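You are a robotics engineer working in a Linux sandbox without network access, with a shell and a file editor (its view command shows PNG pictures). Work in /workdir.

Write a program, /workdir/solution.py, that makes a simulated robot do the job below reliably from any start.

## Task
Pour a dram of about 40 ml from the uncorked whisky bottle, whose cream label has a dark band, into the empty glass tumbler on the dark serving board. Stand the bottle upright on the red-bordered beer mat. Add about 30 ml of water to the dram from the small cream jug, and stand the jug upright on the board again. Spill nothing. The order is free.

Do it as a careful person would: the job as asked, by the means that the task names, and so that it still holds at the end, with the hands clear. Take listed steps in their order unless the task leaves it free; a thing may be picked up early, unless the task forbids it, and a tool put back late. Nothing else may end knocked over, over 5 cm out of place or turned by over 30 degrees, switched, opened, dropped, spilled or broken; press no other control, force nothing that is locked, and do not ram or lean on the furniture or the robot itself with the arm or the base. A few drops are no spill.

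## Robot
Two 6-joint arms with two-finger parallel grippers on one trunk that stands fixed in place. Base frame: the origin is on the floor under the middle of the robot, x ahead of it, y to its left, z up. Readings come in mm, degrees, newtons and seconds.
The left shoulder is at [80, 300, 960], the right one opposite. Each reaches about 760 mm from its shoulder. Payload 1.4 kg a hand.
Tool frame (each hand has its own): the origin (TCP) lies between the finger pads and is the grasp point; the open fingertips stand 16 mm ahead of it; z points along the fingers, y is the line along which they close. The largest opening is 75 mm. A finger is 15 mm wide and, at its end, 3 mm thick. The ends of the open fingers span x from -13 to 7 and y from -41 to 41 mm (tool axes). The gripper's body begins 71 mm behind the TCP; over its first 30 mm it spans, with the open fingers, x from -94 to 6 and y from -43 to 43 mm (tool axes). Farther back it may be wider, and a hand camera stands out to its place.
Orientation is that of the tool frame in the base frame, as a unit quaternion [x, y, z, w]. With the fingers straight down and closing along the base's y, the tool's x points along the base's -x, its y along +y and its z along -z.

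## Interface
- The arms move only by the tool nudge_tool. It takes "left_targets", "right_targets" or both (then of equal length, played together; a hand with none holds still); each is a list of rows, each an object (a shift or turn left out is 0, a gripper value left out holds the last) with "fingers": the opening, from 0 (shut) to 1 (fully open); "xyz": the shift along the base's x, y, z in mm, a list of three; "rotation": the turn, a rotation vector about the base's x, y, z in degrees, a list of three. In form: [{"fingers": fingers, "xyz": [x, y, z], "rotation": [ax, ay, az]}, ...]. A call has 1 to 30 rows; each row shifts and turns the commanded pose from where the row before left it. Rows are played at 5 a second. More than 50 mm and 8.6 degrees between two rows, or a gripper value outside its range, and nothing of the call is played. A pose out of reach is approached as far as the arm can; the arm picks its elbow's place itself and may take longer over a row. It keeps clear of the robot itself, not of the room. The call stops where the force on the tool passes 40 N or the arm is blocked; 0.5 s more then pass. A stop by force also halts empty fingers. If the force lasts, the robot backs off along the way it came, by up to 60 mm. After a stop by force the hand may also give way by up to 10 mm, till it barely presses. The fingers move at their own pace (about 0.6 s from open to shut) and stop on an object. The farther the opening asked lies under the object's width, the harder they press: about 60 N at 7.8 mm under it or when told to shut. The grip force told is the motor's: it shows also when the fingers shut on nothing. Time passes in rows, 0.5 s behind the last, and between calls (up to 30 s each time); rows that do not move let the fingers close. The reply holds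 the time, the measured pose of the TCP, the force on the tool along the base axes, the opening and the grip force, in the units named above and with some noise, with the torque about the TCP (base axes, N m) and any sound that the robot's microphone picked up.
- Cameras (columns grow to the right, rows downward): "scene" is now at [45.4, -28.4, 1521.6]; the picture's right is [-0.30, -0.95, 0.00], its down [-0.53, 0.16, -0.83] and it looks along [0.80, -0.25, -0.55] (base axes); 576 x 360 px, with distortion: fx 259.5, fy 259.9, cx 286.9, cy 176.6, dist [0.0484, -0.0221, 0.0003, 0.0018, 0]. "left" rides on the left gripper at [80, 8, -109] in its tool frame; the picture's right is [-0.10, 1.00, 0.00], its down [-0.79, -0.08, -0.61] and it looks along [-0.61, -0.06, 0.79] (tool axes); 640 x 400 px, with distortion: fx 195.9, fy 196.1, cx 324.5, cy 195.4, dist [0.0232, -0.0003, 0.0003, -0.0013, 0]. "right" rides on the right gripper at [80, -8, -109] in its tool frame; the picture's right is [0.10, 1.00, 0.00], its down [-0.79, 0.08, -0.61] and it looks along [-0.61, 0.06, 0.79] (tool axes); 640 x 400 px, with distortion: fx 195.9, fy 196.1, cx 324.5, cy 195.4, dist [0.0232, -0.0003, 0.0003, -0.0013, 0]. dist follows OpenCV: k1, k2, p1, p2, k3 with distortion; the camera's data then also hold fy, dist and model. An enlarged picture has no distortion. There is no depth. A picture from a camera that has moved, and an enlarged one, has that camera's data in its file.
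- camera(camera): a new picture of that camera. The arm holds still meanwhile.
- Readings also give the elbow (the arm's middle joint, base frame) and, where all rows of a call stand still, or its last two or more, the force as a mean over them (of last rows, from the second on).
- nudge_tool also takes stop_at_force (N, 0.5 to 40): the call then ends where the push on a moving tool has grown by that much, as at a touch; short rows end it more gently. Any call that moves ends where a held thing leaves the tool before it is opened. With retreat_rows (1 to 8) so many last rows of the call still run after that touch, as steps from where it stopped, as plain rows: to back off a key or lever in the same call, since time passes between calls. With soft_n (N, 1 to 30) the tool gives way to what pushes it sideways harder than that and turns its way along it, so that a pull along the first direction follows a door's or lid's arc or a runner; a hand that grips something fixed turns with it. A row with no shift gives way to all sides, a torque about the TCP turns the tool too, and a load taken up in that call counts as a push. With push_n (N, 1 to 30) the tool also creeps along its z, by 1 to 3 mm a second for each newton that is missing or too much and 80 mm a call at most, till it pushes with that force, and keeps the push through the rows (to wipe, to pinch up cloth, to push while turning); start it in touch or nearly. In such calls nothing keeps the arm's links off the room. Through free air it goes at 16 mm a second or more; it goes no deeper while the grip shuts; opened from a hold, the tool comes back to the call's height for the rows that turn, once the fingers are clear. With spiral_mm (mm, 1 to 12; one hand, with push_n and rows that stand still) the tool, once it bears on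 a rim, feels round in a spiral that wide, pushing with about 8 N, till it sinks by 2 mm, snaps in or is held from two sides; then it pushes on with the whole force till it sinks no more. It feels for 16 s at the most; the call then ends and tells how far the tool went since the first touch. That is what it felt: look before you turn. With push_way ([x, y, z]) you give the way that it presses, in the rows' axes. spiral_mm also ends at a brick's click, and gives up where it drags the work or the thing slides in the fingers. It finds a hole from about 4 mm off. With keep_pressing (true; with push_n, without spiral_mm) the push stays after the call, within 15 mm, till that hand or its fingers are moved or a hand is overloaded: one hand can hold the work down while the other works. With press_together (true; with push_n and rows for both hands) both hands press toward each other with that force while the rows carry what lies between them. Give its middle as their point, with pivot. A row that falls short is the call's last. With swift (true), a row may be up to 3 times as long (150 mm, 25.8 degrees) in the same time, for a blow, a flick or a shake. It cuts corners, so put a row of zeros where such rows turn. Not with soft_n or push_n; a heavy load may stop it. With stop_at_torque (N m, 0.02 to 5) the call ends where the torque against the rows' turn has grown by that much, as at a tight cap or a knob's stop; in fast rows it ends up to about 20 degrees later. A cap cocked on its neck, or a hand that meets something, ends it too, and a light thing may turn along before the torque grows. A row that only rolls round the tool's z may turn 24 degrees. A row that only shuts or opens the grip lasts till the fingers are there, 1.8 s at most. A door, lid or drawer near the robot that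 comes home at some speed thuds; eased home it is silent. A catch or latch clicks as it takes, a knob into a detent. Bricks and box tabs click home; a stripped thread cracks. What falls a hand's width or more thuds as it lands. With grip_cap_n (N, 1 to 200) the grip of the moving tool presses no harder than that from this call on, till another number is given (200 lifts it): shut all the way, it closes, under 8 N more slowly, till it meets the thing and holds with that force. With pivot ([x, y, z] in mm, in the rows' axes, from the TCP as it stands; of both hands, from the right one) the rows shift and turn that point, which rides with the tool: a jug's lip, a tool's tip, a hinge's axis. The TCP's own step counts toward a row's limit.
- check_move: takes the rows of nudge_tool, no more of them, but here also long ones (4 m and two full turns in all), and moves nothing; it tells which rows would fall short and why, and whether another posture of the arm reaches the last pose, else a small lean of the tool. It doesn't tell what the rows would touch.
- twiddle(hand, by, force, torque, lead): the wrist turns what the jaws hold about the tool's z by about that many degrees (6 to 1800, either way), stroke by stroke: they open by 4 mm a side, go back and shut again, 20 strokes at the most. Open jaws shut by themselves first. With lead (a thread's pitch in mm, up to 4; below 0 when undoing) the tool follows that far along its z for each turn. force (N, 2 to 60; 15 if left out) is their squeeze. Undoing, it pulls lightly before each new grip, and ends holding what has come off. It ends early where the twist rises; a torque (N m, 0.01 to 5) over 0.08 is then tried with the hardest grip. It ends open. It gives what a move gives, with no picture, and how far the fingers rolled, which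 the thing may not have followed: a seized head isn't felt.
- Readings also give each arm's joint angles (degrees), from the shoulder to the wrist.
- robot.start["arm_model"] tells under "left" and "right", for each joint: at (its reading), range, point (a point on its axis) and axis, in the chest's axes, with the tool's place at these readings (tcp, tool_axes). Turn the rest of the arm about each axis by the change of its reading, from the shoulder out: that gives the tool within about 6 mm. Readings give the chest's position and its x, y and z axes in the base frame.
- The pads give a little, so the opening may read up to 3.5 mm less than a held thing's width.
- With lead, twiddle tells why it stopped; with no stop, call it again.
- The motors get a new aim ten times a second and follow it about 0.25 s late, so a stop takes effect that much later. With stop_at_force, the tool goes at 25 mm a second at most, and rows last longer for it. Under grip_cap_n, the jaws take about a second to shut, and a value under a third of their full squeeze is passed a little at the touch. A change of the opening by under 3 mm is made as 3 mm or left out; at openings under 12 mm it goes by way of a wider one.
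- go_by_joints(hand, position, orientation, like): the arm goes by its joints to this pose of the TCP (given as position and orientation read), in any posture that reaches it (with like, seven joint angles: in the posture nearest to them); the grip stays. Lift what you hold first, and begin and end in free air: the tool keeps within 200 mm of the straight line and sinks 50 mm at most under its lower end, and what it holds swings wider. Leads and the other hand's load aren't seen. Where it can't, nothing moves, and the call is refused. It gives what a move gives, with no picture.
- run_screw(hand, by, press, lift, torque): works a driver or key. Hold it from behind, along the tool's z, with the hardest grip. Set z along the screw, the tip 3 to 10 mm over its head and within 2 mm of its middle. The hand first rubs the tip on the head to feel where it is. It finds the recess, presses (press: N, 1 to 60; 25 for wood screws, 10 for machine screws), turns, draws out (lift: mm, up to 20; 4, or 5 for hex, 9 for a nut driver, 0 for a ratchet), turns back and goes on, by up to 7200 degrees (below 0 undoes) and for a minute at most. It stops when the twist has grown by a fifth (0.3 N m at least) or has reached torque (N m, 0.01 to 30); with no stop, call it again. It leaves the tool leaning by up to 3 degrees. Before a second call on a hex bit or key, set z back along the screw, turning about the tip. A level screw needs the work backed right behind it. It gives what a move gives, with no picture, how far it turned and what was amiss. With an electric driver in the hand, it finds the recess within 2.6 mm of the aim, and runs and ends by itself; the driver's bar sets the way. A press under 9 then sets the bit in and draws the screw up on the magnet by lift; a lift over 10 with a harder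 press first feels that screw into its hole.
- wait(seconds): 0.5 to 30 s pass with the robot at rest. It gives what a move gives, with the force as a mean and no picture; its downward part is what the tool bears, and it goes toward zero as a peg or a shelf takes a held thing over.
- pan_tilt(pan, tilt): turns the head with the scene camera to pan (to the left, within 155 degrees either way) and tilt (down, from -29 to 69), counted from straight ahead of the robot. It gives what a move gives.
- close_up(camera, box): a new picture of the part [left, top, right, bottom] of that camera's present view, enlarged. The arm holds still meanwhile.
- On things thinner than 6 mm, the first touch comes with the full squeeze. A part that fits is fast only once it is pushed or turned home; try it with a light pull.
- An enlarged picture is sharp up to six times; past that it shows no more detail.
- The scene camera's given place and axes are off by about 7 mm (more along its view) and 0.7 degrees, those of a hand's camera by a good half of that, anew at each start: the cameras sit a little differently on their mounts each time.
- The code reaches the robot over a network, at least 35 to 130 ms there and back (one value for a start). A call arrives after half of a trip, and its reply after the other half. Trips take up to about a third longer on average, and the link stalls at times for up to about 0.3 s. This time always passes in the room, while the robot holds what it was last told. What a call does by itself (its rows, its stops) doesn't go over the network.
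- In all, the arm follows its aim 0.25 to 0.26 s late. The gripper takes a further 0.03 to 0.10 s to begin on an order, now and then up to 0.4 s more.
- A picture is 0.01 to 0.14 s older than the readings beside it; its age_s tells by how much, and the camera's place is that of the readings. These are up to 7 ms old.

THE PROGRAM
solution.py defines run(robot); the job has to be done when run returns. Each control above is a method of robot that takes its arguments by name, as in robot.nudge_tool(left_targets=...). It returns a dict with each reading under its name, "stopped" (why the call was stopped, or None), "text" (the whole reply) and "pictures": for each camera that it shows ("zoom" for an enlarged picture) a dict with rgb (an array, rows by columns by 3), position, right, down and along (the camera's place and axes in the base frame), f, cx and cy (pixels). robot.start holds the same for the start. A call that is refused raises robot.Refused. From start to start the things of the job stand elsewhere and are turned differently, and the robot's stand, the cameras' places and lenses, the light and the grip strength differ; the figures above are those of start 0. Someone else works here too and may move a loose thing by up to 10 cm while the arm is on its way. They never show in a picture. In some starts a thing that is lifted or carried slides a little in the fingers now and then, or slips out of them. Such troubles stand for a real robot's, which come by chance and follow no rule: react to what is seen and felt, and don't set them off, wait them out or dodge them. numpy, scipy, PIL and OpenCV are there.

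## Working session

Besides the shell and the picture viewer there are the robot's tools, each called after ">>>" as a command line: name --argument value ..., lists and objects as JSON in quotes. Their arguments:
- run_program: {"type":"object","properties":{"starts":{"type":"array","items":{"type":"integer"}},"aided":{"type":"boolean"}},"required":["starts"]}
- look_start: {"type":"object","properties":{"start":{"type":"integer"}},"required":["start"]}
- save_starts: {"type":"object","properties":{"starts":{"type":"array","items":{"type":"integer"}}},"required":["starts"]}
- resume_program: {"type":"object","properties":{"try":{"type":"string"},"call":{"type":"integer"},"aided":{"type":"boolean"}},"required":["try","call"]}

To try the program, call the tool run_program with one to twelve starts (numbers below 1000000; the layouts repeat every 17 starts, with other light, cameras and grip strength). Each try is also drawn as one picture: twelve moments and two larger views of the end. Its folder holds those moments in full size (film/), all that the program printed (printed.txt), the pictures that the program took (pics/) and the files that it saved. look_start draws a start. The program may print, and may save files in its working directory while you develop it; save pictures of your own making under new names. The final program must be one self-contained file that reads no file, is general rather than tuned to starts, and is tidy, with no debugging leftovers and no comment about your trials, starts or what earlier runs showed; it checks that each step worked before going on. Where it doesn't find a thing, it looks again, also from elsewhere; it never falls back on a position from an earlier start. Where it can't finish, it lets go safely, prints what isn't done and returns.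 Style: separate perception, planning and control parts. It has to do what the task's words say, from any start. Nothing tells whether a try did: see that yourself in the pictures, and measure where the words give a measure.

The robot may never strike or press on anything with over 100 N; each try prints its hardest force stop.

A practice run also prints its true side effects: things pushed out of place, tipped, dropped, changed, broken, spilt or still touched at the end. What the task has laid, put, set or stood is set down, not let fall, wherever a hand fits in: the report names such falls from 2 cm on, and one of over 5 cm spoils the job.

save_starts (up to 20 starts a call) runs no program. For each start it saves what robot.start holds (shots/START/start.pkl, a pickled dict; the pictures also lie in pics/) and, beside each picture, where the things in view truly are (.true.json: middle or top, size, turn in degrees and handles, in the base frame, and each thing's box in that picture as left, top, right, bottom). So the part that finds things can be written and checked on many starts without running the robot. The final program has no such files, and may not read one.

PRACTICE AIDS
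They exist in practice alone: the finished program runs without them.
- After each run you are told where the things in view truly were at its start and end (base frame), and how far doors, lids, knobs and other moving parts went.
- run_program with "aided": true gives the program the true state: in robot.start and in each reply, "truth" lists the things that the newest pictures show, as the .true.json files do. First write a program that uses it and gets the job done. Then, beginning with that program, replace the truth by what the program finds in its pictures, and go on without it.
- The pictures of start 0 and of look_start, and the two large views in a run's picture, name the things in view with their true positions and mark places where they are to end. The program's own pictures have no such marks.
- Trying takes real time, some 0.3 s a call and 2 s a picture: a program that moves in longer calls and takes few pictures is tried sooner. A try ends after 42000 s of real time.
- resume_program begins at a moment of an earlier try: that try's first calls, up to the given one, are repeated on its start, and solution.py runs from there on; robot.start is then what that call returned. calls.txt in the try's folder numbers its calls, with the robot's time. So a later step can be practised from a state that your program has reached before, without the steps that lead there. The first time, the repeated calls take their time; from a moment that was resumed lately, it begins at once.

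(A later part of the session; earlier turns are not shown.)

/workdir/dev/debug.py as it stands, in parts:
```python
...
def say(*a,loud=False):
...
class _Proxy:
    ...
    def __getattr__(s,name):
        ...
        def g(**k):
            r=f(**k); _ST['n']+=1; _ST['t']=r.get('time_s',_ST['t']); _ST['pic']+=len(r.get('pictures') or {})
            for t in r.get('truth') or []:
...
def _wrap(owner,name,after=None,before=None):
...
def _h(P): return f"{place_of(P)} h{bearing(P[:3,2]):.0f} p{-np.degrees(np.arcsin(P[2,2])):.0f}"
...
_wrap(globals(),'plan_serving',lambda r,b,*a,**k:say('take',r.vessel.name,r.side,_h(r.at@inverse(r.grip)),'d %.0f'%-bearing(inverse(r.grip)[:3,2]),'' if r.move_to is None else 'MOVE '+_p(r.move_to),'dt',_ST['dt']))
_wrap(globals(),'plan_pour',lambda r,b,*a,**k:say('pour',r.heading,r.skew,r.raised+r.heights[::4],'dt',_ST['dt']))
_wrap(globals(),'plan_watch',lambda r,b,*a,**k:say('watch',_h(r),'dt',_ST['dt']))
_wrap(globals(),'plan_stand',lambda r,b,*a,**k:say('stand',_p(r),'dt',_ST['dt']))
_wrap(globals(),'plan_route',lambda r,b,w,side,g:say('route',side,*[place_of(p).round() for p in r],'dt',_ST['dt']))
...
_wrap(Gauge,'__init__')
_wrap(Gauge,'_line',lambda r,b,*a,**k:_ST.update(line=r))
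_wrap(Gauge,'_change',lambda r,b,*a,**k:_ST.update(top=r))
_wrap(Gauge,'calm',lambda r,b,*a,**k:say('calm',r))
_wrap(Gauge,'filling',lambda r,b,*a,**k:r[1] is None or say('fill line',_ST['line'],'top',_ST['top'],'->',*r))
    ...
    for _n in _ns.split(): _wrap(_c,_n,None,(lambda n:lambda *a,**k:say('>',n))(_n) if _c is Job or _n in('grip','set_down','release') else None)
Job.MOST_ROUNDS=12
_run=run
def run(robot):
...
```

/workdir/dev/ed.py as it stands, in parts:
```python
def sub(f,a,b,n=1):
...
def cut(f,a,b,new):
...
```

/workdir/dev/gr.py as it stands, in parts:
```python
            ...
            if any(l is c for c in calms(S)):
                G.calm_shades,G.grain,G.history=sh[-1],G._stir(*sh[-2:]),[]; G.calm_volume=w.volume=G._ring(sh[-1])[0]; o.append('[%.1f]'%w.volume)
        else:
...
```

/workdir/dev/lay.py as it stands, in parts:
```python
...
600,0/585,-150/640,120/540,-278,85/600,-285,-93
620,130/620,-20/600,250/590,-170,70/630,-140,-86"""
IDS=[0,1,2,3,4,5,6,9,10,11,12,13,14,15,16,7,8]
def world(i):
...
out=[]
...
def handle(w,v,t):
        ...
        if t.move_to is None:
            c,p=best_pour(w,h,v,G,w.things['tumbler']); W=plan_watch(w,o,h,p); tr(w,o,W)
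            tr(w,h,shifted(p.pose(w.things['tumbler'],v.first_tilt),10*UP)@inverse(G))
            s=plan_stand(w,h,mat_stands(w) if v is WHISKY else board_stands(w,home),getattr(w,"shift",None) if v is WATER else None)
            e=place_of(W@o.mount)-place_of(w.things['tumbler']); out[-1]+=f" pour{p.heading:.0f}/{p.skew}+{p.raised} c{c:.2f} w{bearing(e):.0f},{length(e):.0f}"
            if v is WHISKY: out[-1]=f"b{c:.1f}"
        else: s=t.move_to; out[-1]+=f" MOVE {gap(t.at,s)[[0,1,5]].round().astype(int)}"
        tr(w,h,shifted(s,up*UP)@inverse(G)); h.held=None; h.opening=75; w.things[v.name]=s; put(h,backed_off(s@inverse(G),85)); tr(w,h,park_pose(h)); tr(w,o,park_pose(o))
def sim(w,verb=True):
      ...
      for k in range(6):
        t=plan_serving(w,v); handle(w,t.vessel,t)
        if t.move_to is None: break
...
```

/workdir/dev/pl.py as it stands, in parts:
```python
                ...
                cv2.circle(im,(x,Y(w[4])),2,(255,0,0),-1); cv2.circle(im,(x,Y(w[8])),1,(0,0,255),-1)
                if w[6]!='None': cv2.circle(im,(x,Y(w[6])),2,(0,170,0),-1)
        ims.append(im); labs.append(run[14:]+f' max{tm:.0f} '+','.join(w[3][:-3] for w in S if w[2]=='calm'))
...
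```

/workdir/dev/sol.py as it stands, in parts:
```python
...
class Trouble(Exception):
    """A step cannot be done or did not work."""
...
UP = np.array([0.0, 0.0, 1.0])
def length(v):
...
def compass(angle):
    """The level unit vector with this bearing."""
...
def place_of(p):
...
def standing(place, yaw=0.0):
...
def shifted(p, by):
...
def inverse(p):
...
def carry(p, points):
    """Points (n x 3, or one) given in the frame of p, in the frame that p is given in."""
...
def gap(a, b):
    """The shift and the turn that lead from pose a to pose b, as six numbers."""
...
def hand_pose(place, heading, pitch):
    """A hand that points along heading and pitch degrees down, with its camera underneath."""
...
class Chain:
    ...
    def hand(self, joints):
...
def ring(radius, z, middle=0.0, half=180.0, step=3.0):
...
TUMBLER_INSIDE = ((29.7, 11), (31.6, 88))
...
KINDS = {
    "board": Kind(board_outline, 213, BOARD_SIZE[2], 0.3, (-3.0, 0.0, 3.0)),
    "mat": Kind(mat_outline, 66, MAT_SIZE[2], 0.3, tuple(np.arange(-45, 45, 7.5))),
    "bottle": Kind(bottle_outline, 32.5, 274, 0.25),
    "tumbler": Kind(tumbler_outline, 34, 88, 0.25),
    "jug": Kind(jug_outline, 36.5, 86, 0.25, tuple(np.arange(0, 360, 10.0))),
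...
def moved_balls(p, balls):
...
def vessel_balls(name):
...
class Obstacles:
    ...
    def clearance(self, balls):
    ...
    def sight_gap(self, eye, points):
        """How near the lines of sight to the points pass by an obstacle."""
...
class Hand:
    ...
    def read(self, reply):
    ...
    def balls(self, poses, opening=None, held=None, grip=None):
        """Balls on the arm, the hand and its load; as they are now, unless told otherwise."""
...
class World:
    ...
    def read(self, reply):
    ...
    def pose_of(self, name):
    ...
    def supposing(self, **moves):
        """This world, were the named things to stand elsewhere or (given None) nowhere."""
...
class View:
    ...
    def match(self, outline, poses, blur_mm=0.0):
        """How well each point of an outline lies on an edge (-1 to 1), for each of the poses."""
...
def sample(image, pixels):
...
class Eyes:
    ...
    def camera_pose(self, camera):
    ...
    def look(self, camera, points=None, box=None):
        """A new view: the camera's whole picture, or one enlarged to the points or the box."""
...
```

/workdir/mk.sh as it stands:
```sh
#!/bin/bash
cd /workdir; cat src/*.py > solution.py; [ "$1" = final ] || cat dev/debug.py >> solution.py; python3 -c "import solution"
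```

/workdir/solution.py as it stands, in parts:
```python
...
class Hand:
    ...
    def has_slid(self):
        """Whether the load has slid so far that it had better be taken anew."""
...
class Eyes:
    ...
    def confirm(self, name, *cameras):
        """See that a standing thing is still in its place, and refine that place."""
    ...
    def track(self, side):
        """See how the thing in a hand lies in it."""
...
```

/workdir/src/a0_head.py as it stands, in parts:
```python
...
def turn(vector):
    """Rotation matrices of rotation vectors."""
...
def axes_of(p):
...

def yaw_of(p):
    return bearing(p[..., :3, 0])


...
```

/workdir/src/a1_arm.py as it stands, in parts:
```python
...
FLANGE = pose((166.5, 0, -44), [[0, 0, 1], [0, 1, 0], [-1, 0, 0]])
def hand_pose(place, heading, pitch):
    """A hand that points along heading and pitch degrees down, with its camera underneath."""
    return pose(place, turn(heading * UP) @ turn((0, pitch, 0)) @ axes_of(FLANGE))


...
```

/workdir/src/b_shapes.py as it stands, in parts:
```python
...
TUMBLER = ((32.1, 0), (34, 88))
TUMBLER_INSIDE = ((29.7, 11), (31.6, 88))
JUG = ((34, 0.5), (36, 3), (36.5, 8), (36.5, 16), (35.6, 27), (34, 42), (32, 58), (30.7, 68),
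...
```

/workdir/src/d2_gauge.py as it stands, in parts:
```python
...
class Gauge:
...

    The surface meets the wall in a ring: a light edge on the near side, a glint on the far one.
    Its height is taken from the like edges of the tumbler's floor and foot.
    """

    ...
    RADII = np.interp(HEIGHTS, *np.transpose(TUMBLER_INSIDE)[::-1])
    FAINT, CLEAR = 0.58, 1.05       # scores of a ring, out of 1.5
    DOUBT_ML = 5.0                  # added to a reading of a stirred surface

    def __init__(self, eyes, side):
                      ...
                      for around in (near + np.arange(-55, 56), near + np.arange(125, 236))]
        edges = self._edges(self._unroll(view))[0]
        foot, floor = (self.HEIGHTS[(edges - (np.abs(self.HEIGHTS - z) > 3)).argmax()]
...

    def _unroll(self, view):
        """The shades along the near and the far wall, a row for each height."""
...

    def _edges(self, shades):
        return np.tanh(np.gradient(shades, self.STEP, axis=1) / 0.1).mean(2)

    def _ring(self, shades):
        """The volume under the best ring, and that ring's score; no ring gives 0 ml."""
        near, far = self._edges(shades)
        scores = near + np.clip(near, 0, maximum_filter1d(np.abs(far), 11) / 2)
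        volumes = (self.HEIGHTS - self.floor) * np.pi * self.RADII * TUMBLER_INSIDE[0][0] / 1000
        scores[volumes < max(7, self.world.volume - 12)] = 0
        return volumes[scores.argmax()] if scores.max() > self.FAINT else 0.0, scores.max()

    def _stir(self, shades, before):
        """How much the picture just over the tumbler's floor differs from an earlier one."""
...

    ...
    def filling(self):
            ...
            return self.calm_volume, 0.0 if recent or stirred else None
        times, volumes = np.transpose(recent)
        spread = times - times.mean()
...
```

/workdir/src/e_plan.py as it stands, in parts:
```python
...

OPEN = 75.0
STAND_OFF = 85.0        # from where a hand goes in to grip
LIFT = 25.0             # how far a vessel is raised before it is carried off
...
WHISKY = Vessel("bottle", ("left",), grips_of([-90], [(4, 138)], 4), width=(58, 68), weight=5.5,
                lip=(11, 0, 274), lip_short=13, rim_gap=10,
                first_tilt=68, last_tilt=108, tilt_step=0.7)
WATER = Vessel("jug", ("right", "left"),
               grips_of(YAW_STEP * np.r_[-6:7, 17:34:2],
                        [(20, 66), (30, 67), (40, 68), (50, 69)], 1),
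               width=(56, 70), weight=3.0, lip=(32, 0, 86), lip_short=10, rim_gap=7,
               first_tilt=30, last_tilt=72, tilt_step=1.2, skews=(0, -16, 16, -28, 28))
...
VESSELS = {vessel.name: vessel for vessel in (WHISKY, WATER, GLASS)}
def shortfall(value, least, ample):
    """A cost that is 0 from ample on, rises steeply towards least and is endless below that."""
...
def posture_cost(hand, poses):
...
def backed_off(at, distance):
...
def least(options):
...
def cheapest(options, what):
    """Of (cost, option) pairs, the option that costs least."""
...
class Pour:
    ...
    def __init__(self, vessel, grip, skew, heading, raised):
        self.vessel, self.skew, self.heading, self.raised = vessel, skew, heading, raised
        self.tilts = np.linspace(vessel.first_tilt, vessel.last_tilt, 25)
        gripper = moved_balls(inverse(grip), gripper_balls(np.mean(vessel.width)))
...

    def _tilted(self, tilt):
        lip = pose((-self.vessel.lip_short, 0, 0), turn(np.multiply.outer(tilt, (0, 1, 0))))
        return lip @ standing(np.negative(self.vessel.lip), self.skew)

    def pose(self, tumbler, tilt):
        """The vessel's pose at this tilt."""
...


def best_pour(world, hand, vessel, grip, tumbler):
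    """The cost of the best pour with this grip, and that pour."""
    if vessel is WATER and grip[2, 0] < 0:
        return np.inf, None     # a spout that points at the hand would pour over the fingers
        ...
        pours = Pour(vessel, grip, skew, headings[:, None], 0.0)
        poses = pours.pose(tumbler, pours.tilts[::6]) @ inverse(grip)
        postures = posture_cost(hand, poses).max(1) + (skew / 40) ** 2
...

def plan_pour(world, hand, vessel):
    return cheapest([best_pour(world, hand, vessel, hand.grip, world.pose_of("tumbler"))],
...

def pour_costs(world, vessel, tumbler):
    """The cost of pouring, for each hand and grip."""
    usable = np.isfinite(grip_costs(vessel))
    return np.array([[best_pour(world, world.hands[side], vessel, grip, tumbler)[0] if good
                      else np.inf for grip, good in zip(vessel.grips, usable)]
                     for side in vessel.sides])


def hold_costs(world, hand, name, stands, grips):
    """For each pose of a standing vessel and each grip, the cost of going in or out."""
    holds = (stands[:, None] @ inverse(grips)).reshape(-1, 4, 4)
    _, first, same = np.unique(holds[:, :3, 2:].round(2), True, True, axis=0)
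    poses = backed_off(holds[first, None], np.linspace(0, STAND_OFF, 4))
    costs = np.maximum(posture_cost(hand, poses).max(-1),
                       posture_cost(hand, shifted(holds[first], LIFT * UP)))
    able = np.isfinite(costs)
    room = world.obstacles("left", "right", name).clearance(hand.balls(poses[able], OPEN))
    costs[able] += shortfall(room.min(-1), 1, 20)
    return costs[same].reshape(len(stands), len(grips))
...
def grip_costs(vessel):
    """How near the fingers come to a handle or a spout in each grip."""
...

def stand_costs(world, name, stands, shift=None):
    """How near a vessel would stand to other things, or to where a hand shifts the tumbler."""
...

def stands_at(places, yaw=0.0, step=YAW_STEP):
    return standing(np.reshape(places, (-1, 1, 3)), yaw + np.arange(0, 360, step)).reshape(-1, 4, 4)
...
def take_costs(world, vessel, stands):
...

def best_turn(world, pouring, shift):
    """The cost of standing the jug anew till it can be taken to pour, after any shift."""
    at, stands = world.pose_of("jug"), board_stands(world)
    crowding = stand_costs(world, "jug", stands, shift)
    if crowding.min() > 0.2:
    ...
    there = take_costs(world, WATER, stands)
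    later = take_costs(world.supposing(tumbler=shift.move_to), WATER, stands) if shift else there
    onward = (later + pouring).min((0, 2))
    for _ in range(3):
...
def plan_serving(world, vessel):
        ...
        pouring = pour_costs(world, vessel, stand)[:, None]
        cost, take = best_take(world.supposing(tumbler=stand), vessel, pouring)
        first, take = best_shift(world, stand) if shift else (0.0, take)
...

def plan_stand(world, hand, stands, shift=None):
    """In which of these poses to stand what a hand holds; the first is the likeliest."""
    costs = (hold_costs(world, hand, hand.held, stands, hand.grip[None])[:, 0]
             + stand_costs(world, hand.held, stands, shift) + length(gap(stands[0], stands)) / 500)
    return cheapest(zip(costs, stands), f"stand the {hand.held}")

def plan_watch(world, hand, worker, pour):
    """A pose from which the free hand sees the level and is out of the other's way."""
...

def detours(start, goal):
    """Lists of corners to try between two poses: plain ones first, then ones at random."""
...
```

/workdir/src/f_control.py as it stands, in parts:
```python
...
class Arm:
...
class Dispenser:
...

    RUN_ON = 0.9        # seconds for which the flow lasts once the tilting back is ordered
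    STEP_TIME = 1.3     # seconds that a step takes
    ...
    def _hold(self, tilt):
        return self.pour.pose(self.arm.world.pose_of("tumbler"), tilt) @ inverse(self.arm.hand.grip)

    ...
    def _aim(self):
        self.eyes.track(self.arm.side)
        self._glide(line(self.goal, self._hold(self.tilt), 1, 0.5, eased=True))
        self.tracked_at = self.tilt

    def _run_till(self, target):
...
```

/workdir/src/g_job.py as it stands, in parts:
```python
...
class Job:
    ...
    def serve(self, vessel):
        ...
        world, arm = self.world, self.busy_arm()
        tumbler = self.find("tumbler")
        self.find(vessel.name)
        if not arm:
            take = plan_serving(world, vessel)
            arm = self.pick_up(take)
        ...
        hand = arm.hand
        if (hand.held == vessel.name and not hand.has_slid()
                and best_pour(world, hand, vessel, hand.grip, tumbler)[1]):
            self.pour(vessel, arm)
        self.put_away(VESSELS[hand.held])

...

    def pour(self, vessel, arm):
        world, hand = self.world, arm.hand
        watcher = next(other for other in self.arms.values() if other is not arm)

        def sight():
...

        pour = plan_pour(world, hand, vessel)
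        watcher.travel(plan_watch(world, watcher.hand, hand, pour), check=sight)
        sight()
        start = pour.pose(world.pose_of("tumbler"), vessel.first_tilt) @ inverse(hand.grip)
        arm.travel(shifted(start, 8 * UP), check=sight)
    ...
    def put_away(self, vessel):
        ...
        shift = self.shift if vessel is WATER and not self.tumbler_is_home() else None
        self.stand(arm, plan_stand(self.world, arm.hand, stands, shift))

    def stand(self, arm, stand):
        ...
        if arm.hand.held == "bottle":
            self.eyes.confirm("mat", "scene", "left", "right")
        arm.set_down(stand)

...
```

View /workdir/dev/m1.png

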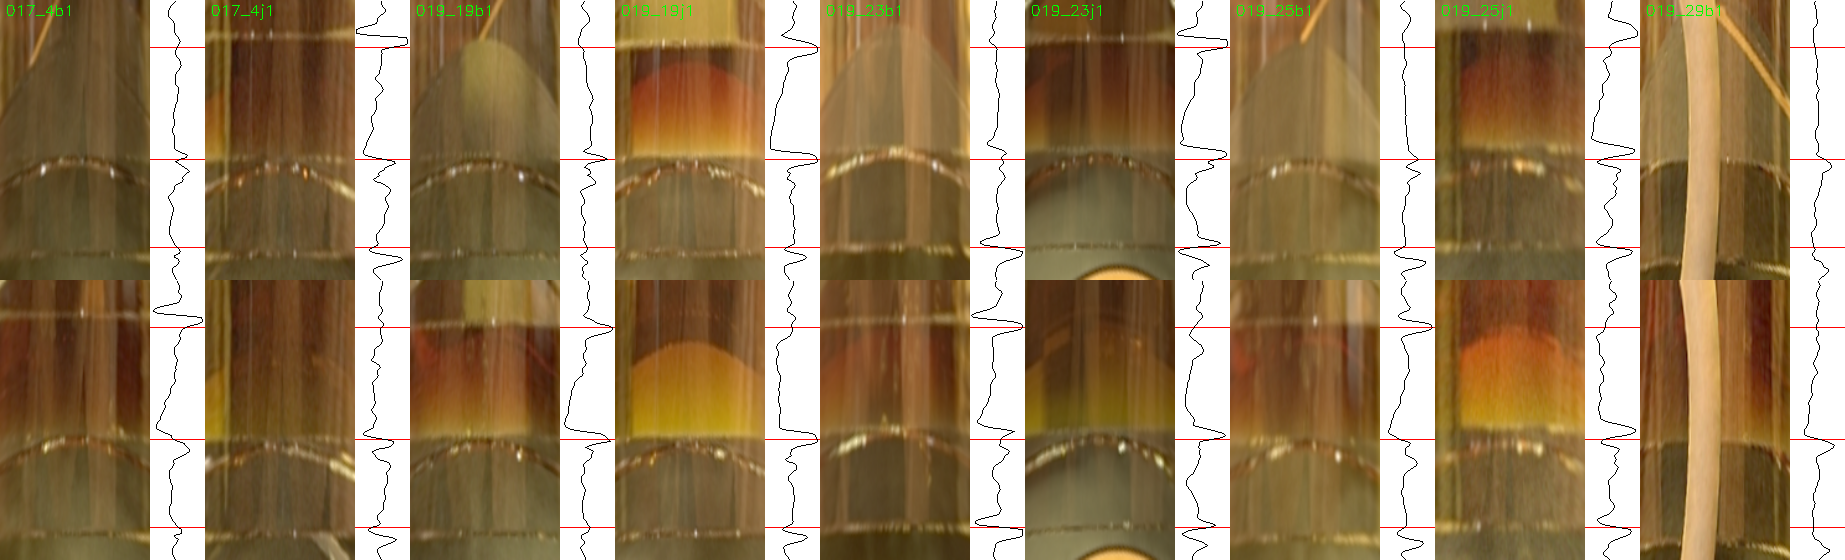

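```bash
cd /workdir/dev; python3 - <<'E'
from ed import *
f='src/d2_gauge.py'
sub(f,"Its height is taken from the like edges of the tumbler's floor and foot.","Its height counts from the tumbler's floor, where the whisky's colour begins.")
cut(f,'        edges = self._edges(self._unroll(view))[0]','    def _edges','''        self.floor, self.floor_seen = TUMBLER_INSIDE[0][1], False
        self.calm_volume, self.history = 0.0, []
        self.last_shades, self.grain = None, 0.0

    def _shades(self):
        """The colours along the near and the far wall in a new picture, a row for each height."""
        view = self.eyes.look(self.side, self.frame)
        if view.match(self.outline, self.tumbler, 1.0).mean() < 0.45 * self.clearness:
            raise Trouble("the tumbler is not seen where it stood")
        shade = np.log(view.rgb.astype(np.float32) + 14)
        return np.array([cv2.GaussianBlur(sample(shade, wall), (0, 0), 3.5, sigmaY=1.4)
                         for wall in self.walls])

''')
sub(f,'near, far = self._edges(shades)','near, far = self._edges(shades[..., 1])')
cut(f,'    def _stir(','        times, volumes = np.transpose(recent)','''    def _find_floor(self, shades):
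        amber = np.gradient(np.median(shades[0, ..., 0] - shades[0, ..., 2], axis=1))
        self.floor = self.HEIGHTS[(amber - (np.abs(self.HEIGHTS - self.floor) > 2.5)).argmax()]
        self.floor_seen = True

    def _stir(self, shades):
        """How much the picture just over the tumbler's floor has changed since the last one."""
        before, self.last_shades = self.last_shades, shades
        low = np.abs(self.HEIGHTS - self.floor - 8) < 8
        return 0.0 if before is None else (shades - before)[0, low, :, 1].std()

    def calm(self):
        """Wait till the level stands, and give the volume."""
        volumes = []
        for _ in range(12):
            self.world.read(self.eyes.robot.wait(seconds=0.6))
            shades = self._shades()
            volumes.append(self._ring(shades)[0])
            self.grain = self._stir(shades)
            if len(volumes) >= 3 and np.ptp(volumes[-3:]) < 1 and (volumes[-1] or not self.world.volume):
                if volumes[-1] and not self.floor_seen:
                    self._find_floor(shades)
                self.calm_volume = self.world.volume = self._ring(shades)[0]
                self.history = []
                return self.calm_volume
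        self.world.poor_views.append(place_of(self.eyes.camera_pose(self.side)))
        raise Trouble("the level in the tumbler cannot be read")

    def filling(self):
        """The volume now and its growth in ml a second; the growth is None before any flow."""
        shades, time = self._shades(), self.world.time
        volume, score = self._ring(shades)
        stirred = self._stir(shades) > 1.5 * self.grain + 0.01
        if volume > self.calm_volume + 1.2:
            self.history.append((time, volume + self.DOUBT_ML * (score < self.CLEAR)))
        recent = [(t - time, v) for t, v in self.history if t > time - 5]
        if len(recent) < 3:
            return self.calm_volume, 0.0 if recent or stirred else None
''')
sub('dev/gr.py',"G.calm_shades,G.grain,G.history=sh[-1],G._stir(*sh[-2:]),[];","G._stir(sh[-2]); G.grain,G.history=G._stir(sh[-1]),[]; G._ring(sh[-1])[0] and not G.floor_seen and G._find_floor(sh[-1]);")
f='src/e_plan.py'
cut(f,'def plan_watch(','def detours','''def best_watch(world, hand, worker, pour):
    """The cost of the best pose from which the free hand sees the level, and that pose."""
    tumbler = place_of(world.pose_of("tumbler"))
    poses, costs = [], []
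    for around, distance, rise, swerve in product(range(90, 271, 6), (260, 310, 360), (14, 18),
                                                  (-20, 0, 20)):
        eye = tumbler + 25 * UP + distance * (compass(around) + np.tan(np.radians(rise)) * UP)
        poses.append(hand_pose(eye, around + 180 + swerve, 8 + rise) @ pose(-place_of(hand.mount)))
        costs.append((distance / 800) ** 2 + (swerve / 100) ** 2 + (rise / 30) ** 2
                     + sum(length(eye - poor) < 90 for poor in world.poor_views))
    poses = np.array(poses)
    costs = costs + posture_cost(hand, poses) + shortfall(place_of(poses)[:, 0], 280, 360)
    name, width = pour.vessel.name, np.mean(pour.vessel.width)
    pouring = worker.balls(pour.hold(pose(tumbler), pour.tilts[::6]), width, name, pour.grip)
    obstacles = world.obstacles("left", "right", name)
    screens = world.obstacles("left", "right", name, "tumbler", "furniture")
    for found in (obstacles, screens):
        found.balls.append(pouring.reshape(-1, 4))
    obstacles.balls.append(worker.balls(worker.pose))
    able = np.isfinite(costs)
    costs[able] += shortfall(obstacles.clearance(hand.balls(poses[able])), 12, 60)
    wall = tumbler + np.vstack([ring(27, z, step=15)[:, :3] for z in (10, 42)])
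    options = [(np.inf, None)]
    for cost, at in sorted(zip(costs, poses), key=itemgetter(0)):
        if cost < least(options):
            sight = screens.sight_gap(place_of(at @ hand.mount), wall).min()
            options.append((cost + shortfall(sight, 2, 25), at))
    return min(options, key=itemgetter(0))


def plan_watch(world, hand, worker, pour):
    return cheapest([best_watch(world, hand, worker, pour)], "watch the tumbler")


def plan_view(world):
    """How to take the jug out of the way, if it would hide the level of the whisky."""
    left, right = world.hands["left"], world.hands["right"]
    tumbler = world.pose_of("tumbler")
    pour = best_pour(world, left, WHISKY, WHISKY.grips[0], tumbler)[1]
    if not pour or "jug" not in world.things or best_watch(world, right, left, pour)[0] < 1.6:
        return None
    at = best_watch(world.supposing(jug=None), right, left, pour)[1]
    if at is None:
        return None
    sight = np.linspace(carry(tumbler, 20 * UP), place_of(at @ right.mount), 12)
    return best_turn(world, 0.0, np.c_[sight, np.full(12, 35)])[1]


''')
sub(f,'''        self.vessel, self.skew, self.heading, self.raised = vessel, skew, heading, raised
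''','''        self.vessel, self.grip = vessel, grip
        self.skew, self.heading, self.raised = skew, heading, raised
''')
cut(f,'    def pose(self, tumbler, tilt):','\n\ndef best_pour','''    def hold(self, tumbler, tilt, grip=None):
        """The hand's pose at this tilt, with the planned grip or another."""
        height = KINDS["tumbler"].height + self.raised + np.interp(tilt, self.tilts, self.heights)
        return (standing(place_of(tumbler), self.heading)
                @ shifted(self._tilted(tilt), np.multiply.outer(height, UP))
                @ inverse(self.grip if grip is None else grip))
''')
sub(f,'pours.pose(tumbler, pours.tilts[::6]) @ inverse(grip)','pours.hold(tumbler, pours.tilts[::6])')
sub('src/f_control.py','self.pour.pose(self.arm.world.pose_of("tumbler"), tilt) @ inverse(self.arm.hand.grip)','self.pour.hold(self.arm.world.pose_of("tumbler"), tilt, self.arm.hand.grip)')
sub('src/g_job.py','pour.pose(world.pose_of("tumbler"), vessel.first_tilt) @ inverse(hand.grip)','pour.hold(world.pose_of("tumbler"), vessel.first_tilt)')
sub('dev/lay.py',"shifted(p.pose(w.things['tumbler'],v.first_tilt),10*UP)@inverse(G)","shifted(p.hold(w.things['tumbler'],v.first_tilt),8*UP)")
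cut(f,'def stand_costs(','def stands_at','''def room_for(world, shift):
    """Balls on the hand and the tumbler at both ends of a shift, if there is one."""
    if shift is None:
        return None
    holds = np.array([shift.at, shift.move_to]) @ inverse(shift.grip)
    ways = backed_off(holds[:, None], np.array([0, STAND_OFF]))
    return world.hands[shift.side].balls(ways, OPEN, "tumbler", shift.grip).reshape(-1, 4)


def stand_costs(world, name, stands, kept_free=None):
    """How near a vessel would stand to other things, or to balls of room that is kept free."""
    neighbours = world.obstacles("left", "right", "furniture", name)
    if kept_free is not None:
        neighbours.balls.append(kept_free)
    return shortfall(neighbours.clearance(moved_balls(stands, vessel_balls(name))), 1, 30)


''')
sub(f,'''def best_turn(world, pouring, shift):
    """The cost of standing the jug anew till it can be taken to pour, after any shift."""''','''def best_turn(world, pouring, kept_free, later=None):
    """The cost of standing the jug anew till it can be taken to pour, now or in a later world."""''')
sub(f,'stand_costs(world, "jug", stands, shift)','stand_costs(world, "jug", stands, kept_free)')
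sub(f,'''    later = take_costs(world.supposing(tumbler=shift.move_to), WATER, stands) if shift else there
    onward = (later + pouring).min((0, 2))''','''    onward = ((take_costs(later, WATER, stands) if later else there) + pouring).min((0, 2))''')
sub(f,'''        cost, take = best_take(world.supposing(tumbler=stand), vessel, pouring)''','''        later = world.supposing(tumbler=stand)
        cost, take = best_take(later, vessel, pouring)''')
sub(f,'best_turn(world, pouring, shift)','best_turn(world, pouring, room_for(world, shift), shift and later)')
sub(f,'def plan_stand(world, hand, stands, shift=None):','def plan_stand(world, hand, stands, kept_free=None):')
sub(f,'''             + stand_costs(world, hand.held, stands, shift) + length(gap(stands[0], stands)) / 500)''','''             + stand_costs(world, hand.held, stands, kept_free)
             + length(gap(stands[0], stands)) / 500)''')
sub('src/g_job.py','arm.hand, stands, shift))','arm.hand, stands, room_for(self.world, shift)))')
sub('src/g_job.py','take = plan_serving(world, vessel)','take = (vessel is WHISKY and plan_view(world)) or plan_serving(world, vessel)')
sub('dev/lay.py','getattr(w,"shift",None)','room_for(w,getattr(w,"shift",None))')
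sub('dev/lay.py','t=plan_serving(w,v)','t=(v is WHISKY and plan_view(w)) or plan_serving(w,v)')
sub('dev/lay.py','W=plan_watch(w,o,h,p);','cw,W=best_watch(w,o,h,p); plan_watch(w,o,h,p);')
sub('dev/lay.py','f"b{c:.1f}"','f"b{c:.1f}"\n            out[-1]+=f" W{cw:.1f}"')
sub('dev/lay.py','620,130/620,-20/600,250/590,-170,70/630,-140,-86','600,110/556,-50/626,235/545,-178,129/608,-185,-86')
E
python3 gr.py '01[789]*' | sed 's/grain [0-9.]* //; s/\][^[]*\[/ /g; s/\].*//'; bash lay2.sh $(seq 0 16) | sed 's/  */ /g; s/ h[-0-9]* p[0-9]*//g; s/MOVE //g; s/ c0\.[0-3]//g' | sort -n; grep -h " take " ../runs/019_start25/trace.txt
```

```text
017_4b floor 12.5 [0.0 22.3 37.9
017_4j floor 11.5 [40.0 66.4
018_4j floor 11.5 [40.0 70.0
019_19b floor 12.0 [0.0 25.1 35.7
019_19j floor 12.25 [34.3 44.3 50.0 61.4 63.6
019_23b floor 13.0 [0.0 28.0 34.3
019_23j floor 12.5 [36.5 42.1 46.4 49.3 55.7 59.3 61.4 64.3
019_25b floor 11.0 [0.0 30.1 35.7 39.2
019_25j floor 12.75 [39.3 75.2
019_29b floor 12.25 [0.0 39.3 40.0 45.0 49.3 66.5
0 | b0.3 W0.3 | jr d-122 c1.4 [-18 18 -32] | jr d-166 [ 0 0 -72] | jr d122 [ 0 0 -72] | jr d43 c0.4 pour96/-16+0 c0.53 w132,326 W0.4 | 80s
1 | b0.3 W0.3 | jr d43 pour90/-28+0 c0.94 w138,378 W0.4 | 8s
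2 | b0.3 W0.3 | jr d43 c0.4 [-11 -6 -33] | jr d29 pour108/-16+0 c0.44 w144,326 W0.4 | 11s
3 | b0.4 W0.4 | jr d29 [ -9 25 -51] | jr d-29 pour288/28+0 c0.80 w156,378 W0.6 | 9s
4 | b0.3 W0.3 | jr d29 pour102/-16+0 c0.55 w144,326 W0.4 | 6s
5 | b0.3 W0.3 | jr d36 c0.5 [ 7 0 -76] | jr d-29 pour306/28+0 c0.86 w162,378 W0.9 | 14s
6 | b0.4 W0.3 | jr d-137 [ 3 118 78] | jl d7 [ 7 -96 36] | tl d0 [-124 -48 0] | jr d-29 pour306/16+0 c0.52 w168,378 W0.8 | tl d0 [124 48 0] | 33s
7 | b0.3 W0.3 | jr d-43 pour294/16+0 c0.59 w162,378 W0.5 | 5s
8 | b0.3 W0.3 | jr d-29 pour312/16+0 c0.44 w96,275 W0.9 | 6s
9 | b0.3 W0.4 | jr d36 [ 7 0 -72] | jl d22 pour54/-28+0 c0.79 w-114,378 W2.7 | 10s
10 | b0.3 W0.3 | jr d29 pour84/-28+0 c0.86 w132,326 W0.4 | 5s
11 | b0.3 W0.3 | jr d43 [ 6 0 -39] | jr d29 pour114/-28+0 c1.01 w150,326 W0.4 | 17s
12 | jr d36 [ 26 -131 -65] | b0.4 W0.4 | tr d0 [-144 -47 0] | jr d29 pour114/-16+0 c0.44 w138,326 W0.4 | tr d0 [144 47 0] | 16s
13 | b0.3 W0.4 | jr d36 [ 10 -32 -73] | jl d22 pour54/-28+0 c0.79 w-114,378 W2.4 | 12s
14 | b0.4 W0.4 | jr d43 c0.6 [ 8 -8 -42] | tr d0 [-88 -10 0] | jr d29 pour108/-28+0 c0.80 w150,326 W0.4 | tr d0 [88 10 0] | 22s
15 | b0.3 W0.3 | jr d43 pour102/-16+0 c0.53 w138,326 W0.4 | 5s
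16 | b0.3 W0.3 | jr d-137 c0.4 [-66 33 60] | jr d-122 [ 0 0 22] | jl d-29 c1.1 pour246/28+0 c0.80 w-156,326 W0.4 | 49s
 10   10.1 take bottle left [ 498.6  110.1 1040.7] h-22 p4 d -90  dt 1.51
277  214.9 take jug right [ 537.5 -210.   996.7] h12 p20 d -122 MOVE [ 543.9 -182.8  931. ] y-86 l0.0 dt 20.44
319  286.1 take jug right [ 547.  -185.5  998.4] h-41 p40 d -43  dt 1.39
```

```bash
cd /workdir/runs; for s in 19 23 25; do echo == $s; grep -E "search (mat|bottle)| stand \[.* 905|fit mat" 019_start$s/trace.txt | cut -c1-110 | head -7 | sed 's/  */ /g; s/ dt.*//'; awk '/> set_down/{c++} c==1' 019_start$s/trace.txt | sed '/> look/q' | grep follow | sed 's/  */ /g; s/bias.*\] w/w/' | tail -5 | head -3; done; echo; awk '$1>=268 && $1<=284' 019_start19/trace.txt | grep -v "locate\|search\|route" | sed 's/  */ /g; s/bias.*\] w/w/'| cut -c1-130
```

```text
== 19
 8 9.7 search bottle [624.4 163.7 903. ] y6 l0.0 0.60 1.00
 8 9.7 search mat [500.6 257.9 903. ] y16 l0.0 0.91 1.00
241 173.0 stand [500.6 257.9 905. ] y-100 l0.0
248 179.8 fit mat [-0.7 -0.5 0. 0. 0. 0. ] score 0.80 [('s', 0.88, 0.73), ('r', 0.73, 1.0)]
260 202.2 search bottle [495.6 255.4 903. ] y6 l0.0 0.52 1.00
260 202.2 search mat [500.7 258.1 903. ] y16 l0.0 0.88 0.71
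284 245.4 search bottle [495. 255.4 903. ] y6 l0.0 0.52 1.00
249 184.5 follow left 8 [ 502.2 250.3 1051.5] miss [ 0.7 0.7 0.8 0.3 -0. 0.3] w 5.65 o 64.00
250 186.2 follow left 6 [ 502.2 250.3 1043.5] miss [ 0.1 -1.3 0.7 0.1 -0.3 -0.2] w 5.65 o 64.00
251 188.8 follow left 8 [ 502.2 250.3 1042. ] miss [-0.2 -0.5 0.4 -0.3 0.1 -0.2] w 0.00 o 64.00
== 23
 8 10.6 search bottle [534.3 193.8 903. ] y4 l0.0 0.54 1.00
 8 10.6 search mat [713.2 219.1 903. ] y43 l0.0 0.91 0.47
230 183.8 stand [713.2 219.1 905. ] y-100 l0.0
237 190.3 fit mat [ 2.2 -5.6 0. 0. 0. 0.1] score 0.65 [('s', 0.57, 0.5), ('r', 0.73, 0.87)]
250 216.9 search bottle [708. 220.6 903. ] y4 l0.0 0.59 1.00
250 216.9 search mat [711. 218.5 903. ] y44 l0.0 0.90 0.71
296 293.3 search bottle [707.9 220.5 903. ] y4 l0.0 0.60 1.00
239 195.7 follow left 2 [ 709.6 219.1 1054.3] miss [ 0.1 0. 1.1 0.2 -0.2 0.1] w 5.70 o 61.90
240 197.6 follow left 6 [ 709.6 219.1 1046.3] miss [ 0.3 -0.6 8.7 -0.1 -0.8 -0.2] w 5.70 o 61.90
241 200.2 follow left 8 [ 709.6 219.1 1044.8] miss [ 0.6 -0.8 -1.8 -0.2 0.3 0.3] w 0.00 o 61.90
== 25
 8 10.1 search bottle [494.9 111.6 903. ] y4 l0.0 0.57 1.00
 8 10.1 search mat [622. 241.6 903. ] y-27 l0.0 0.93 0.91
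254 183.3 stand [622. 241.6 905. ] y-100 l0.0
262 191.1 fit mat [ -4.9 -10.7 0. 0. 0. 0.1] score 0.60 [('s', 0.5, 0.69), ('r', 0.67, 1.0)]
275 214.9 search bottle [618.3 243.3 903. ] y4 l0.0 0.62 1.00
275 214.9 search mat [622. 241.6 903. ] y-27 l0.0 0.89 0.69
317 286.1 search bottle [618.3 243.3 903. ] y4 l0.0 0.62 1.00
264 196.6 follow left 2 [ 620. 239.9 1056.7] miss [-0.9 0.8 0.4 0.1 0.1 0.1] w 5.81 o 63.90
265 198.4 follow left 6 [ 620. 239.9 1048.7] miss [ 0.5 -0.4 2.3 -0.1 -0.3 0. ] w 5.81 o 63.90
266 201.1 follow left 8 [ 620. 239.9 1047.2] miss [-0.9 0.3 -3.2 0.3 0.6 -0.1] w 0.00 o 63.90

269 222.9 fit jug [-1. -1.2 0. 0. 0. -1.7] score 0.50 [('r', 0.5, 1.0)] dt 0.10
270 225.8 follow right 7 [ 546. -178.2 1033.7] miss [ 0.3 -0.1 -0.8 0.1 0.1 0.2] w 0.00 o 75.20
272 225.8 fit jug [0.5 1.9 0. 0. 0. 0.1] score 0.54 [('r', 0.54, 1.0)] dt 0.10
273 228.9 follow right 8 [ 569.1 -158.3 999.2] miss [-0.2 -0.5 1. 0.1 0.2 0.1] w 0.00 o 75.20
273 228.9 > grip
275 232.5 follow right 6 [ 570.1 -158.1 1005.8] miss [ 0.8 0.7 -1. -0.2 0.3 -0.2] w 3.00 o 60.00
276 234.8 STOPPED stopped in row 7 (right hand): the held thing left the tool; the commanded pose is now the measured one
276 234.8 TROUBLE pick_up/grip/follow the jug slipped out of the fingers
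276 234.8 > look_round
276 234.8 > release
277 235.6 follow right 1 [ 577.2 -156.1 1043.1] miss [0.1 0.2 0.1 0. 0. 0. ] w 0.00 o 0.00
279 241.2 follow right 12 [ 531. -191. 1105.2] miss [ 2.7 -0.2 -4.5 -0.1 0.5 -0.1] w 0.00 o 74.40
280 245.4 follow right 16 [ 300. -360. 1080.] miss [ 0.2 0.5 0.8 -0.2 -0.9 -0.1] w 0.00 o 74.40
```

```bash
cd /workdir/runs; grep -E "search mat" 019_start29/trace.txt | sed 's/  */ /g; s/ dt.*//; s/903.*y/y/' | head -4;  awk '$1>=21 && $1<=50' 019_start29/trace.txt | grep  "follow left\|route left\|fit bottle" | sed 's/  */ /g; s/bias.*\] w/w/; s/ dt.*//'| cut -c1-130
```

```text
 8 9.9 search mat [645.9 127.3 y14 l0.0 0.88 0.30
370 257.0 search mat [645.9 127.2 y14 l0.0 0.91 1.00
544 382.8 search mat [645.9 127.2 y14 l0.0 0.91 1.00
718 512.5 search mat [646.1 127.3 y14 l0.0 0.91 1.00
 22 26.9 fit bottle [-0.2 -0.3 0. 0. 0. 0. ] score 0.37 [('l', 0.37, 0.61)]
 23 29.6 follow left 7 [ 539.6 90.9 1040.7] miss [-2. 0.7 1.6 -0.2 -0.5 -0.2] w 0.00 o 74.90
 24 31.0 follow left 2 [ 539.6 90.9 1040.7] miss [-0.1 0.7 -0.5 0.2 0. 0.1] w 0.00 o 74.90
 26 34.1 follow left 6 [ 539.9 92.4 1044.8] miss [ 2.5 1.2 -2.1 0.1 0.4 0.1] w 5.50 o 64.30
 27 36.0 follow left 5 [ 539.9 92.4 1064.8] miss [ 0.9 -1.3 -5.9 0. 0.5 -0.1] w 5.50 o 64.30
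 28 37.4 follow left 2 [ 539.9 92.4 1064.8] miss [-0.1 -0.4 0. 0.1 0.3 -0. ] w 5.39 o 64.30
 32 37.4 fit bottle [-1.7 2.7 0.4 0.3 0.1 -1.4] score 0.54 [('s', 0.59, 0.77), ('l', 0.39, 0.21), ('r', 0.5, 0.36)]
 32 37.4 fit bottle [-1.7 2.7 0.4 0.3 0.1 -1.1] score 0.54 [('s', 0.59, 0.77), ('l', 0.39, 0.21), ('r', 0.51, 0.36)]
 32 37.4 fit bottle [-1.9 2.7 13.6 0.1 0.2 -0.8] score 0.54 [('s', 0.58, 0.77), ('l', 0.42, 0.2), ('r', 0.52, 0.36)]
 32 37.4 fit bottle [ 0.1 3.6 6.9 0.7 -1.2 -1.1] score 0.34 [('s', 0.32, 0.77), ('l', 0.48, 0.21), ('r', 0.31, 0.43)]
 32 37.4 fit bottle [-2.7 2.4 7.5 0.1 0.6 -0.8] score 0.28 [('s', 0.26, 0.7), ('l', 0.32, 0.29), ('r', 0.28, 0.4)]
 40 44.9 route left [ 541. 91. 1108.] [ 676. 98. 1028.]
 41 49.6 follow left 15 [ 600. 94. 1073.] miss [-0.9 1.1 4.1 -1.1 -0.3 -0.3] w 5.39 o 64.30
 45 53.9 follow left 14 [ 675.5 97.6 1028.1] miss [-0.5 -2.4 4.6 -0.5 -0.7 -0. ] w 5.39 o 64.30
 46 55.2 follow left 2 [ 675.5 97.6 1028.1] miss [ 0. -0.2 -0.8 0.2 0.3 -0.2] w 5.39 o 64.30
```

```bash
cd /workdir/dev; python3 - <<'E'
from ed import *
sub('src/a1_arm.py','''    return pose(place, turn(heading * UP) @ turn((0, pitch, 0)) @ axes_of(FLANGE))''','''    return standing(place, heading) @ pose(axes=tipping(pitch) @ axes_of(FLANGE))''')
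sub('src/a0_head.py','''def yaw_of(''','''def tipping(angle):
    """Rotation matrices that tip the x axis down by these angles."""
    return turn(np.multiply.outer(angle, (0, 1, 0)))


def yaw_of(''')
f='src/e_plan.py'
sub(f,'turn(np.multiply.outer(tilt, (0, 1, 0))))','tipping(tilt))')
cut(f,'    poses, costs = [], []\n','    name, width = pour.vessel.name','''    around, distance, rise, swerve = np.transpose(list(product(
        range(90, 271, 6), (260, 310, 360), (14, 18), (-20, 0, 20))))
    eyes = tumbler + 25 * UP + distance[:, None] * (compass(around)
                                                    + np.outer(np.tan(np.radians(rise)), UP))
    poses = hand_pose(eyes, around + 180 + swerve, 8 + rise) @ pose(-place_of(hand.mount))
    costs = ((distance / 800) ** 2 + (swerve / 100) ** 2 + (rise / 30) ** 2 - 0.3
             + sum(length(eyes - poor) < 90 for poor in world.poor_views)
             + posture_cost(hand, poses) + shortfall(place_of(poses)[:, 0], 280, 360))
''')
sub(f,'[0] < 1.6:','[0] < 1.2:')
cut(f,'def pour_costs(','def hold_costs','''def pour_costs(world, vessel, tumbler):
    """The cost of pouring and of watching that, for each hand and grip."""
    costs = np.full((len(vessel.sides), len(vessel.grips)), np.inf)
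    later = world.supposing(tumbler=tumbler, jug=None)
    for row, side in zip(costs, vessel.sides):
        pours = [(*best_pour(world, world.hands[side], vessel, vessel.grips[g], tumbler), g)
                 for g in np.flatnonzero(np.isfinite(grip_costs(vessel)))]
        watching = {}       # alike for all pours to one side
        for cost, pour, g in sorted(pours, key=itemgetter(0)):
            if pour:
                way = pour.heading < 180
                if way not in watching:
                    watching[way] = best_watch(later, side, pour)[0]
                row[g] = cost + watching[way]
    return costs


''')
sub(f,'''def best_watch(world, hand, worker, pour):
    """The cost of the best pose from which the free hand sees the level, and that pose."""
''','''def best_watch(world, side, pour):
    """The cost of the best pose from which the other hand sees the level, and that pose."""
    worker, hand = world.hands[side], world.hands[OTHER[side]]
''')
sub(f,'''def plan_watch(world, hand, worker, pour):
    return cheapest([best_watch(world, hand, worker, pour)], "watch the tumbler")
''','''def plan_pour(world, hand):
    """The pour for what a hand holds, and the pose to watch it from; None for what can't be."""
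    pour = best_pour(world, hand, VESSELS[hand.held], hand.grip, world.pose_of("tumbler"))[1]
    return pour, best_watch(world, hand.side, pour)[1] if pour else None
''')
cut(f,'def plan_pour(world, hand, vessel):','def pour_costs','')
sub(f,'best_watch(world, right, left, pour)','best_watch(world, "left", pour)')
sub(f,'right, left, pour)[1]','"left", pour)[1]')
sub(f,'OPEN = 75.0\n','OTHER = {"left": "right", "right": "left"}\nOPEN = 75.0\n')
sub('dev/lay.py','cw,W=best_watch(w,o,h,p); plan_watch(w,o,h,p);','cw,W=best_watch(w,h.side,p); cheapest([(cw,W)],"watch");')
f='src/g_job.py'
sub(f,'''        tumbler = self.find("tumbler")
        self.find(vessel.name)
        if not arm''','''        self.find("tumbler")
        self.find(vessel.name)
        if not arm''')
sub(f,'''        if (hand.held == vessel.name and not hand.has_slid()
                and best_pour(world, hand, vessel, hand.grip, tumbler)[1]):
            self.pour(vessel, arm)
''','''        if hand.held == vessel.name and not hand.has_slid():
            pour, watch = plan_pour(world, hand)
            if watch is not None:
                self.pour(arm, pour, watch)
''')
sub(f,'''    def pour(self, vessel, arm):
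        world, hand = self.world, arm.hand
        watcher = next(other for other in self.arms.values() if other is not arm)
''','''    def pour(self, arm, pour, watch):
        world, vessel, watcher = self.world, pour.vessel, self.arms[OTHER[arm.side]]
''')
sub(f,'''        pour = plan_pour(world, hand, vessel)
        watcher.travel(plan_watch(world, watcher.hand, hand, pour), check=sight)''','''        watcher.travel(watch, check=sight)''')
sub(f,'''            self.eyes.confirm("mat", "scene", "left", "right")
''','''            mat = self.world.pose_of("mat")
            self.eyes.confirm("mat", "scene")
            stand = shifted(stand, gap(mat, self.world.pose_of("mat"))[:3])
''')
sub('src/b_shapes.py','((29.7, 11), (31.6, 88))','((29.7, 12), (31.6, 88))')
sub('src/d2_gauge.py','''        volumes = (self.HEIGHTS - self.floor) * np.pi * self.RADII * TUMBLER_INSIDE[0][0] / 1000
''','''        depths = self.HEIGHTS + self.HALF_RING - self.floor
        volumes = depths * np.pi * self.RADII * TUMBLER_INSIDE[0][0] / 1000
''')
sub('src/d2_gauge.py','''    FAINT, CLEAR''','''    HALF_RING = 0.4                 # from the ring's lower edge to the level
    FAINT, CLEAR''')
sub('src/f_control.py','RUN_ON = 0.9 ','RUN_ON = 0.8 ')
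sub('src/f_control.py','''        self.eyes.track(self.arm.side)
''','''        self.eyes.track(self.arm.side)
        if self.arm.hand.has_slid():
            raise Trouble(f"the {self.pour.vessel.name} has slid in the fingers")
''')
f='dev/debug.py'
cut(f,"_wrap(globals(),'plan_pour'","_wrap(globals(),'plan_stand'","_wrap(globals(),'plan_pour',lambda r,b,*a,**k:say('pour',r[0] and (r[0].heading,r[0].skew,r[0].raised+r[0].heights[::4]),r[1] is not None and _h(r[1]),'dt',_ST['dt']))\n")
cut(f,"_wrap(Gauge,'_line'","_wrap(Gauge,'calm'","_wrap(Gauge,'_ring',lambda r,b,*a,**k:_ST.update(line=r[0],top=r[1]))\n")
sub(f,"say('calm',r))","say('calm',r,_ST['top'],a[0].floor))")
sub(f,'Job.MOST_ROUNDS=12\n','Job.MOST_ROUNDS=14\n')
sub(f,"            r=f(**k); _ST","            if _ST['n']>1100: raise RuntimeError('too many calls')\n            r=f(**k); _ST")
sub('dev/pl.py',"(x,Y(w[6])),2","(x,Y(float(w[6])*10)),1")
E
bash lay2.sh 9 13 12 5 | sed 's/  */ /g; s/ h[-0-9]* p[0-9]*//g; s/MOVE //g; s/ c0\.[0-3]//g' | sort -n; ../mk.sh
cat > names.py <<'E'
import ast,builtins,sys,symtable
src=open('/workdir/solution.py').read(); top=symtable.symtable(src,'s','exec'); g={s.get_name() for s in top.get_symbols() if s.is_assigned() or s.is_imported() or s.is_namespace()}
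def walk(t):
    for s in t.get_symbols():
        if s.is_global() and s.get_name() not in g and not hasattr(builtins,s.get_name()): print('undefined',t.get_name(),s.get_name())
        if t.get_type()=='function' and s.is_local() and not s.is_referenced() and not s.get_name().startswith('_') and t.get_lineno()<LIM and not any(s.get_name() in c.get_identifiers() for c in t.get_children()): print('unused',t.get_name(),s.get_name())
    for c in t.get_children(): walk(c)
core=src.split('# ---- development')[0]; LIM=core.count('\n'); walk(top)
T=ast.parse(core); import re
defs={n.name for n in ast.walk(T) if isinstance(n,(ast.FunctionDef,ast.ClassDef))}|{t.id for n in T.body if isinstance(n,ast.Assign) for t in n.targets if isinstance(t,ast.Name)}
print('unused defs',[d for d in defs if len(re.findall(r'\b'+d+r'\b',core))<2],'long',[i+1 for i,l in enumerate(core.split('\n')) if len(l)>100])
st={n.attr for n in ast.walk(T) if isinstance(n,ast.Attribute) and isinstance(n.ctx,ast.Store)}|defs|{n.id for n in ast.walk(T) if isinstance(n,ast.Name) and isinstance(n.ctx,ast.Store)}
print('attrs',sorted({n.attr for n in ast.walk(T) if isinstance(n,ast.Attribute) and not (isinstance(n.value,ast.Name) and n.value.id in('np','cv2'))}-st-set(dir(__import__('numpy').zeros(1)))-set(dir({}))-set(dir([]))))
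E
python3 names.py
```

```text
5 | b0.3 W0.0 | jr d36 c0.5 [ 7 0 -40] | jr d29 pour108/-28+0 c1.02 w150,326 W0.1 | 21s
9 | b0.3 W0.1 | tl d0 [-29 -17 0] | jr d43 pour114/-28+0 c0.94 w144,378 W0.1 | 43s
12 | jr d36 [ 26 -131 -65] | b0.4 W0.1 | tr d0 [-144 -47 0] | jr d29 pour114/-16+0 c0.44 w138,326 W0.1 | tr d0 [144 47 0] | 19s
13 | b0.3 W0.1 | jr d43 [ 10 -32 -45] | jr d29 pour102/-28+0 c0.94 w150,326 W0.1 | 18s
unused rectangle half_x
unused rectangle half_y
unused rectangle z
unused genexpr .0
unused jug_outline seen
unused jug_outline across
unused mat_outline eye
unused gripper_balls opening
unused genexpr .0
unused agreement blur
unused agreement poses
unused genexpr .0
unused search spread
unused genexpr .0
unused __init__ axis
unused _shades shade
unused _views_of middle
unused grips_of holds
unused grips_of depth
unused genexpr .0
unused take_costs world
unused take_costs stands
unused genexpr .0
unused genexpr .0
unused go pace
unused genexpr .0
unused genexpr .0
unused defs ['wrap'] long [880]
attrs ['Refused', 'add', 'as_matrix', 'as_rotvec', 'close_up', 'default_rng', 'detect', 'from_matrix', 'from_quat', 'inv', 'join', 'multivariate_normal', 'norm', 'nudge_tool', 'outer', 'pan_tilt', 'solve', 'split', 'uniform', 'wait']
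```

```bash
cd /workdir/dev; sed -i "/print('unused',/d" names.py
```

```text
(no output)
```

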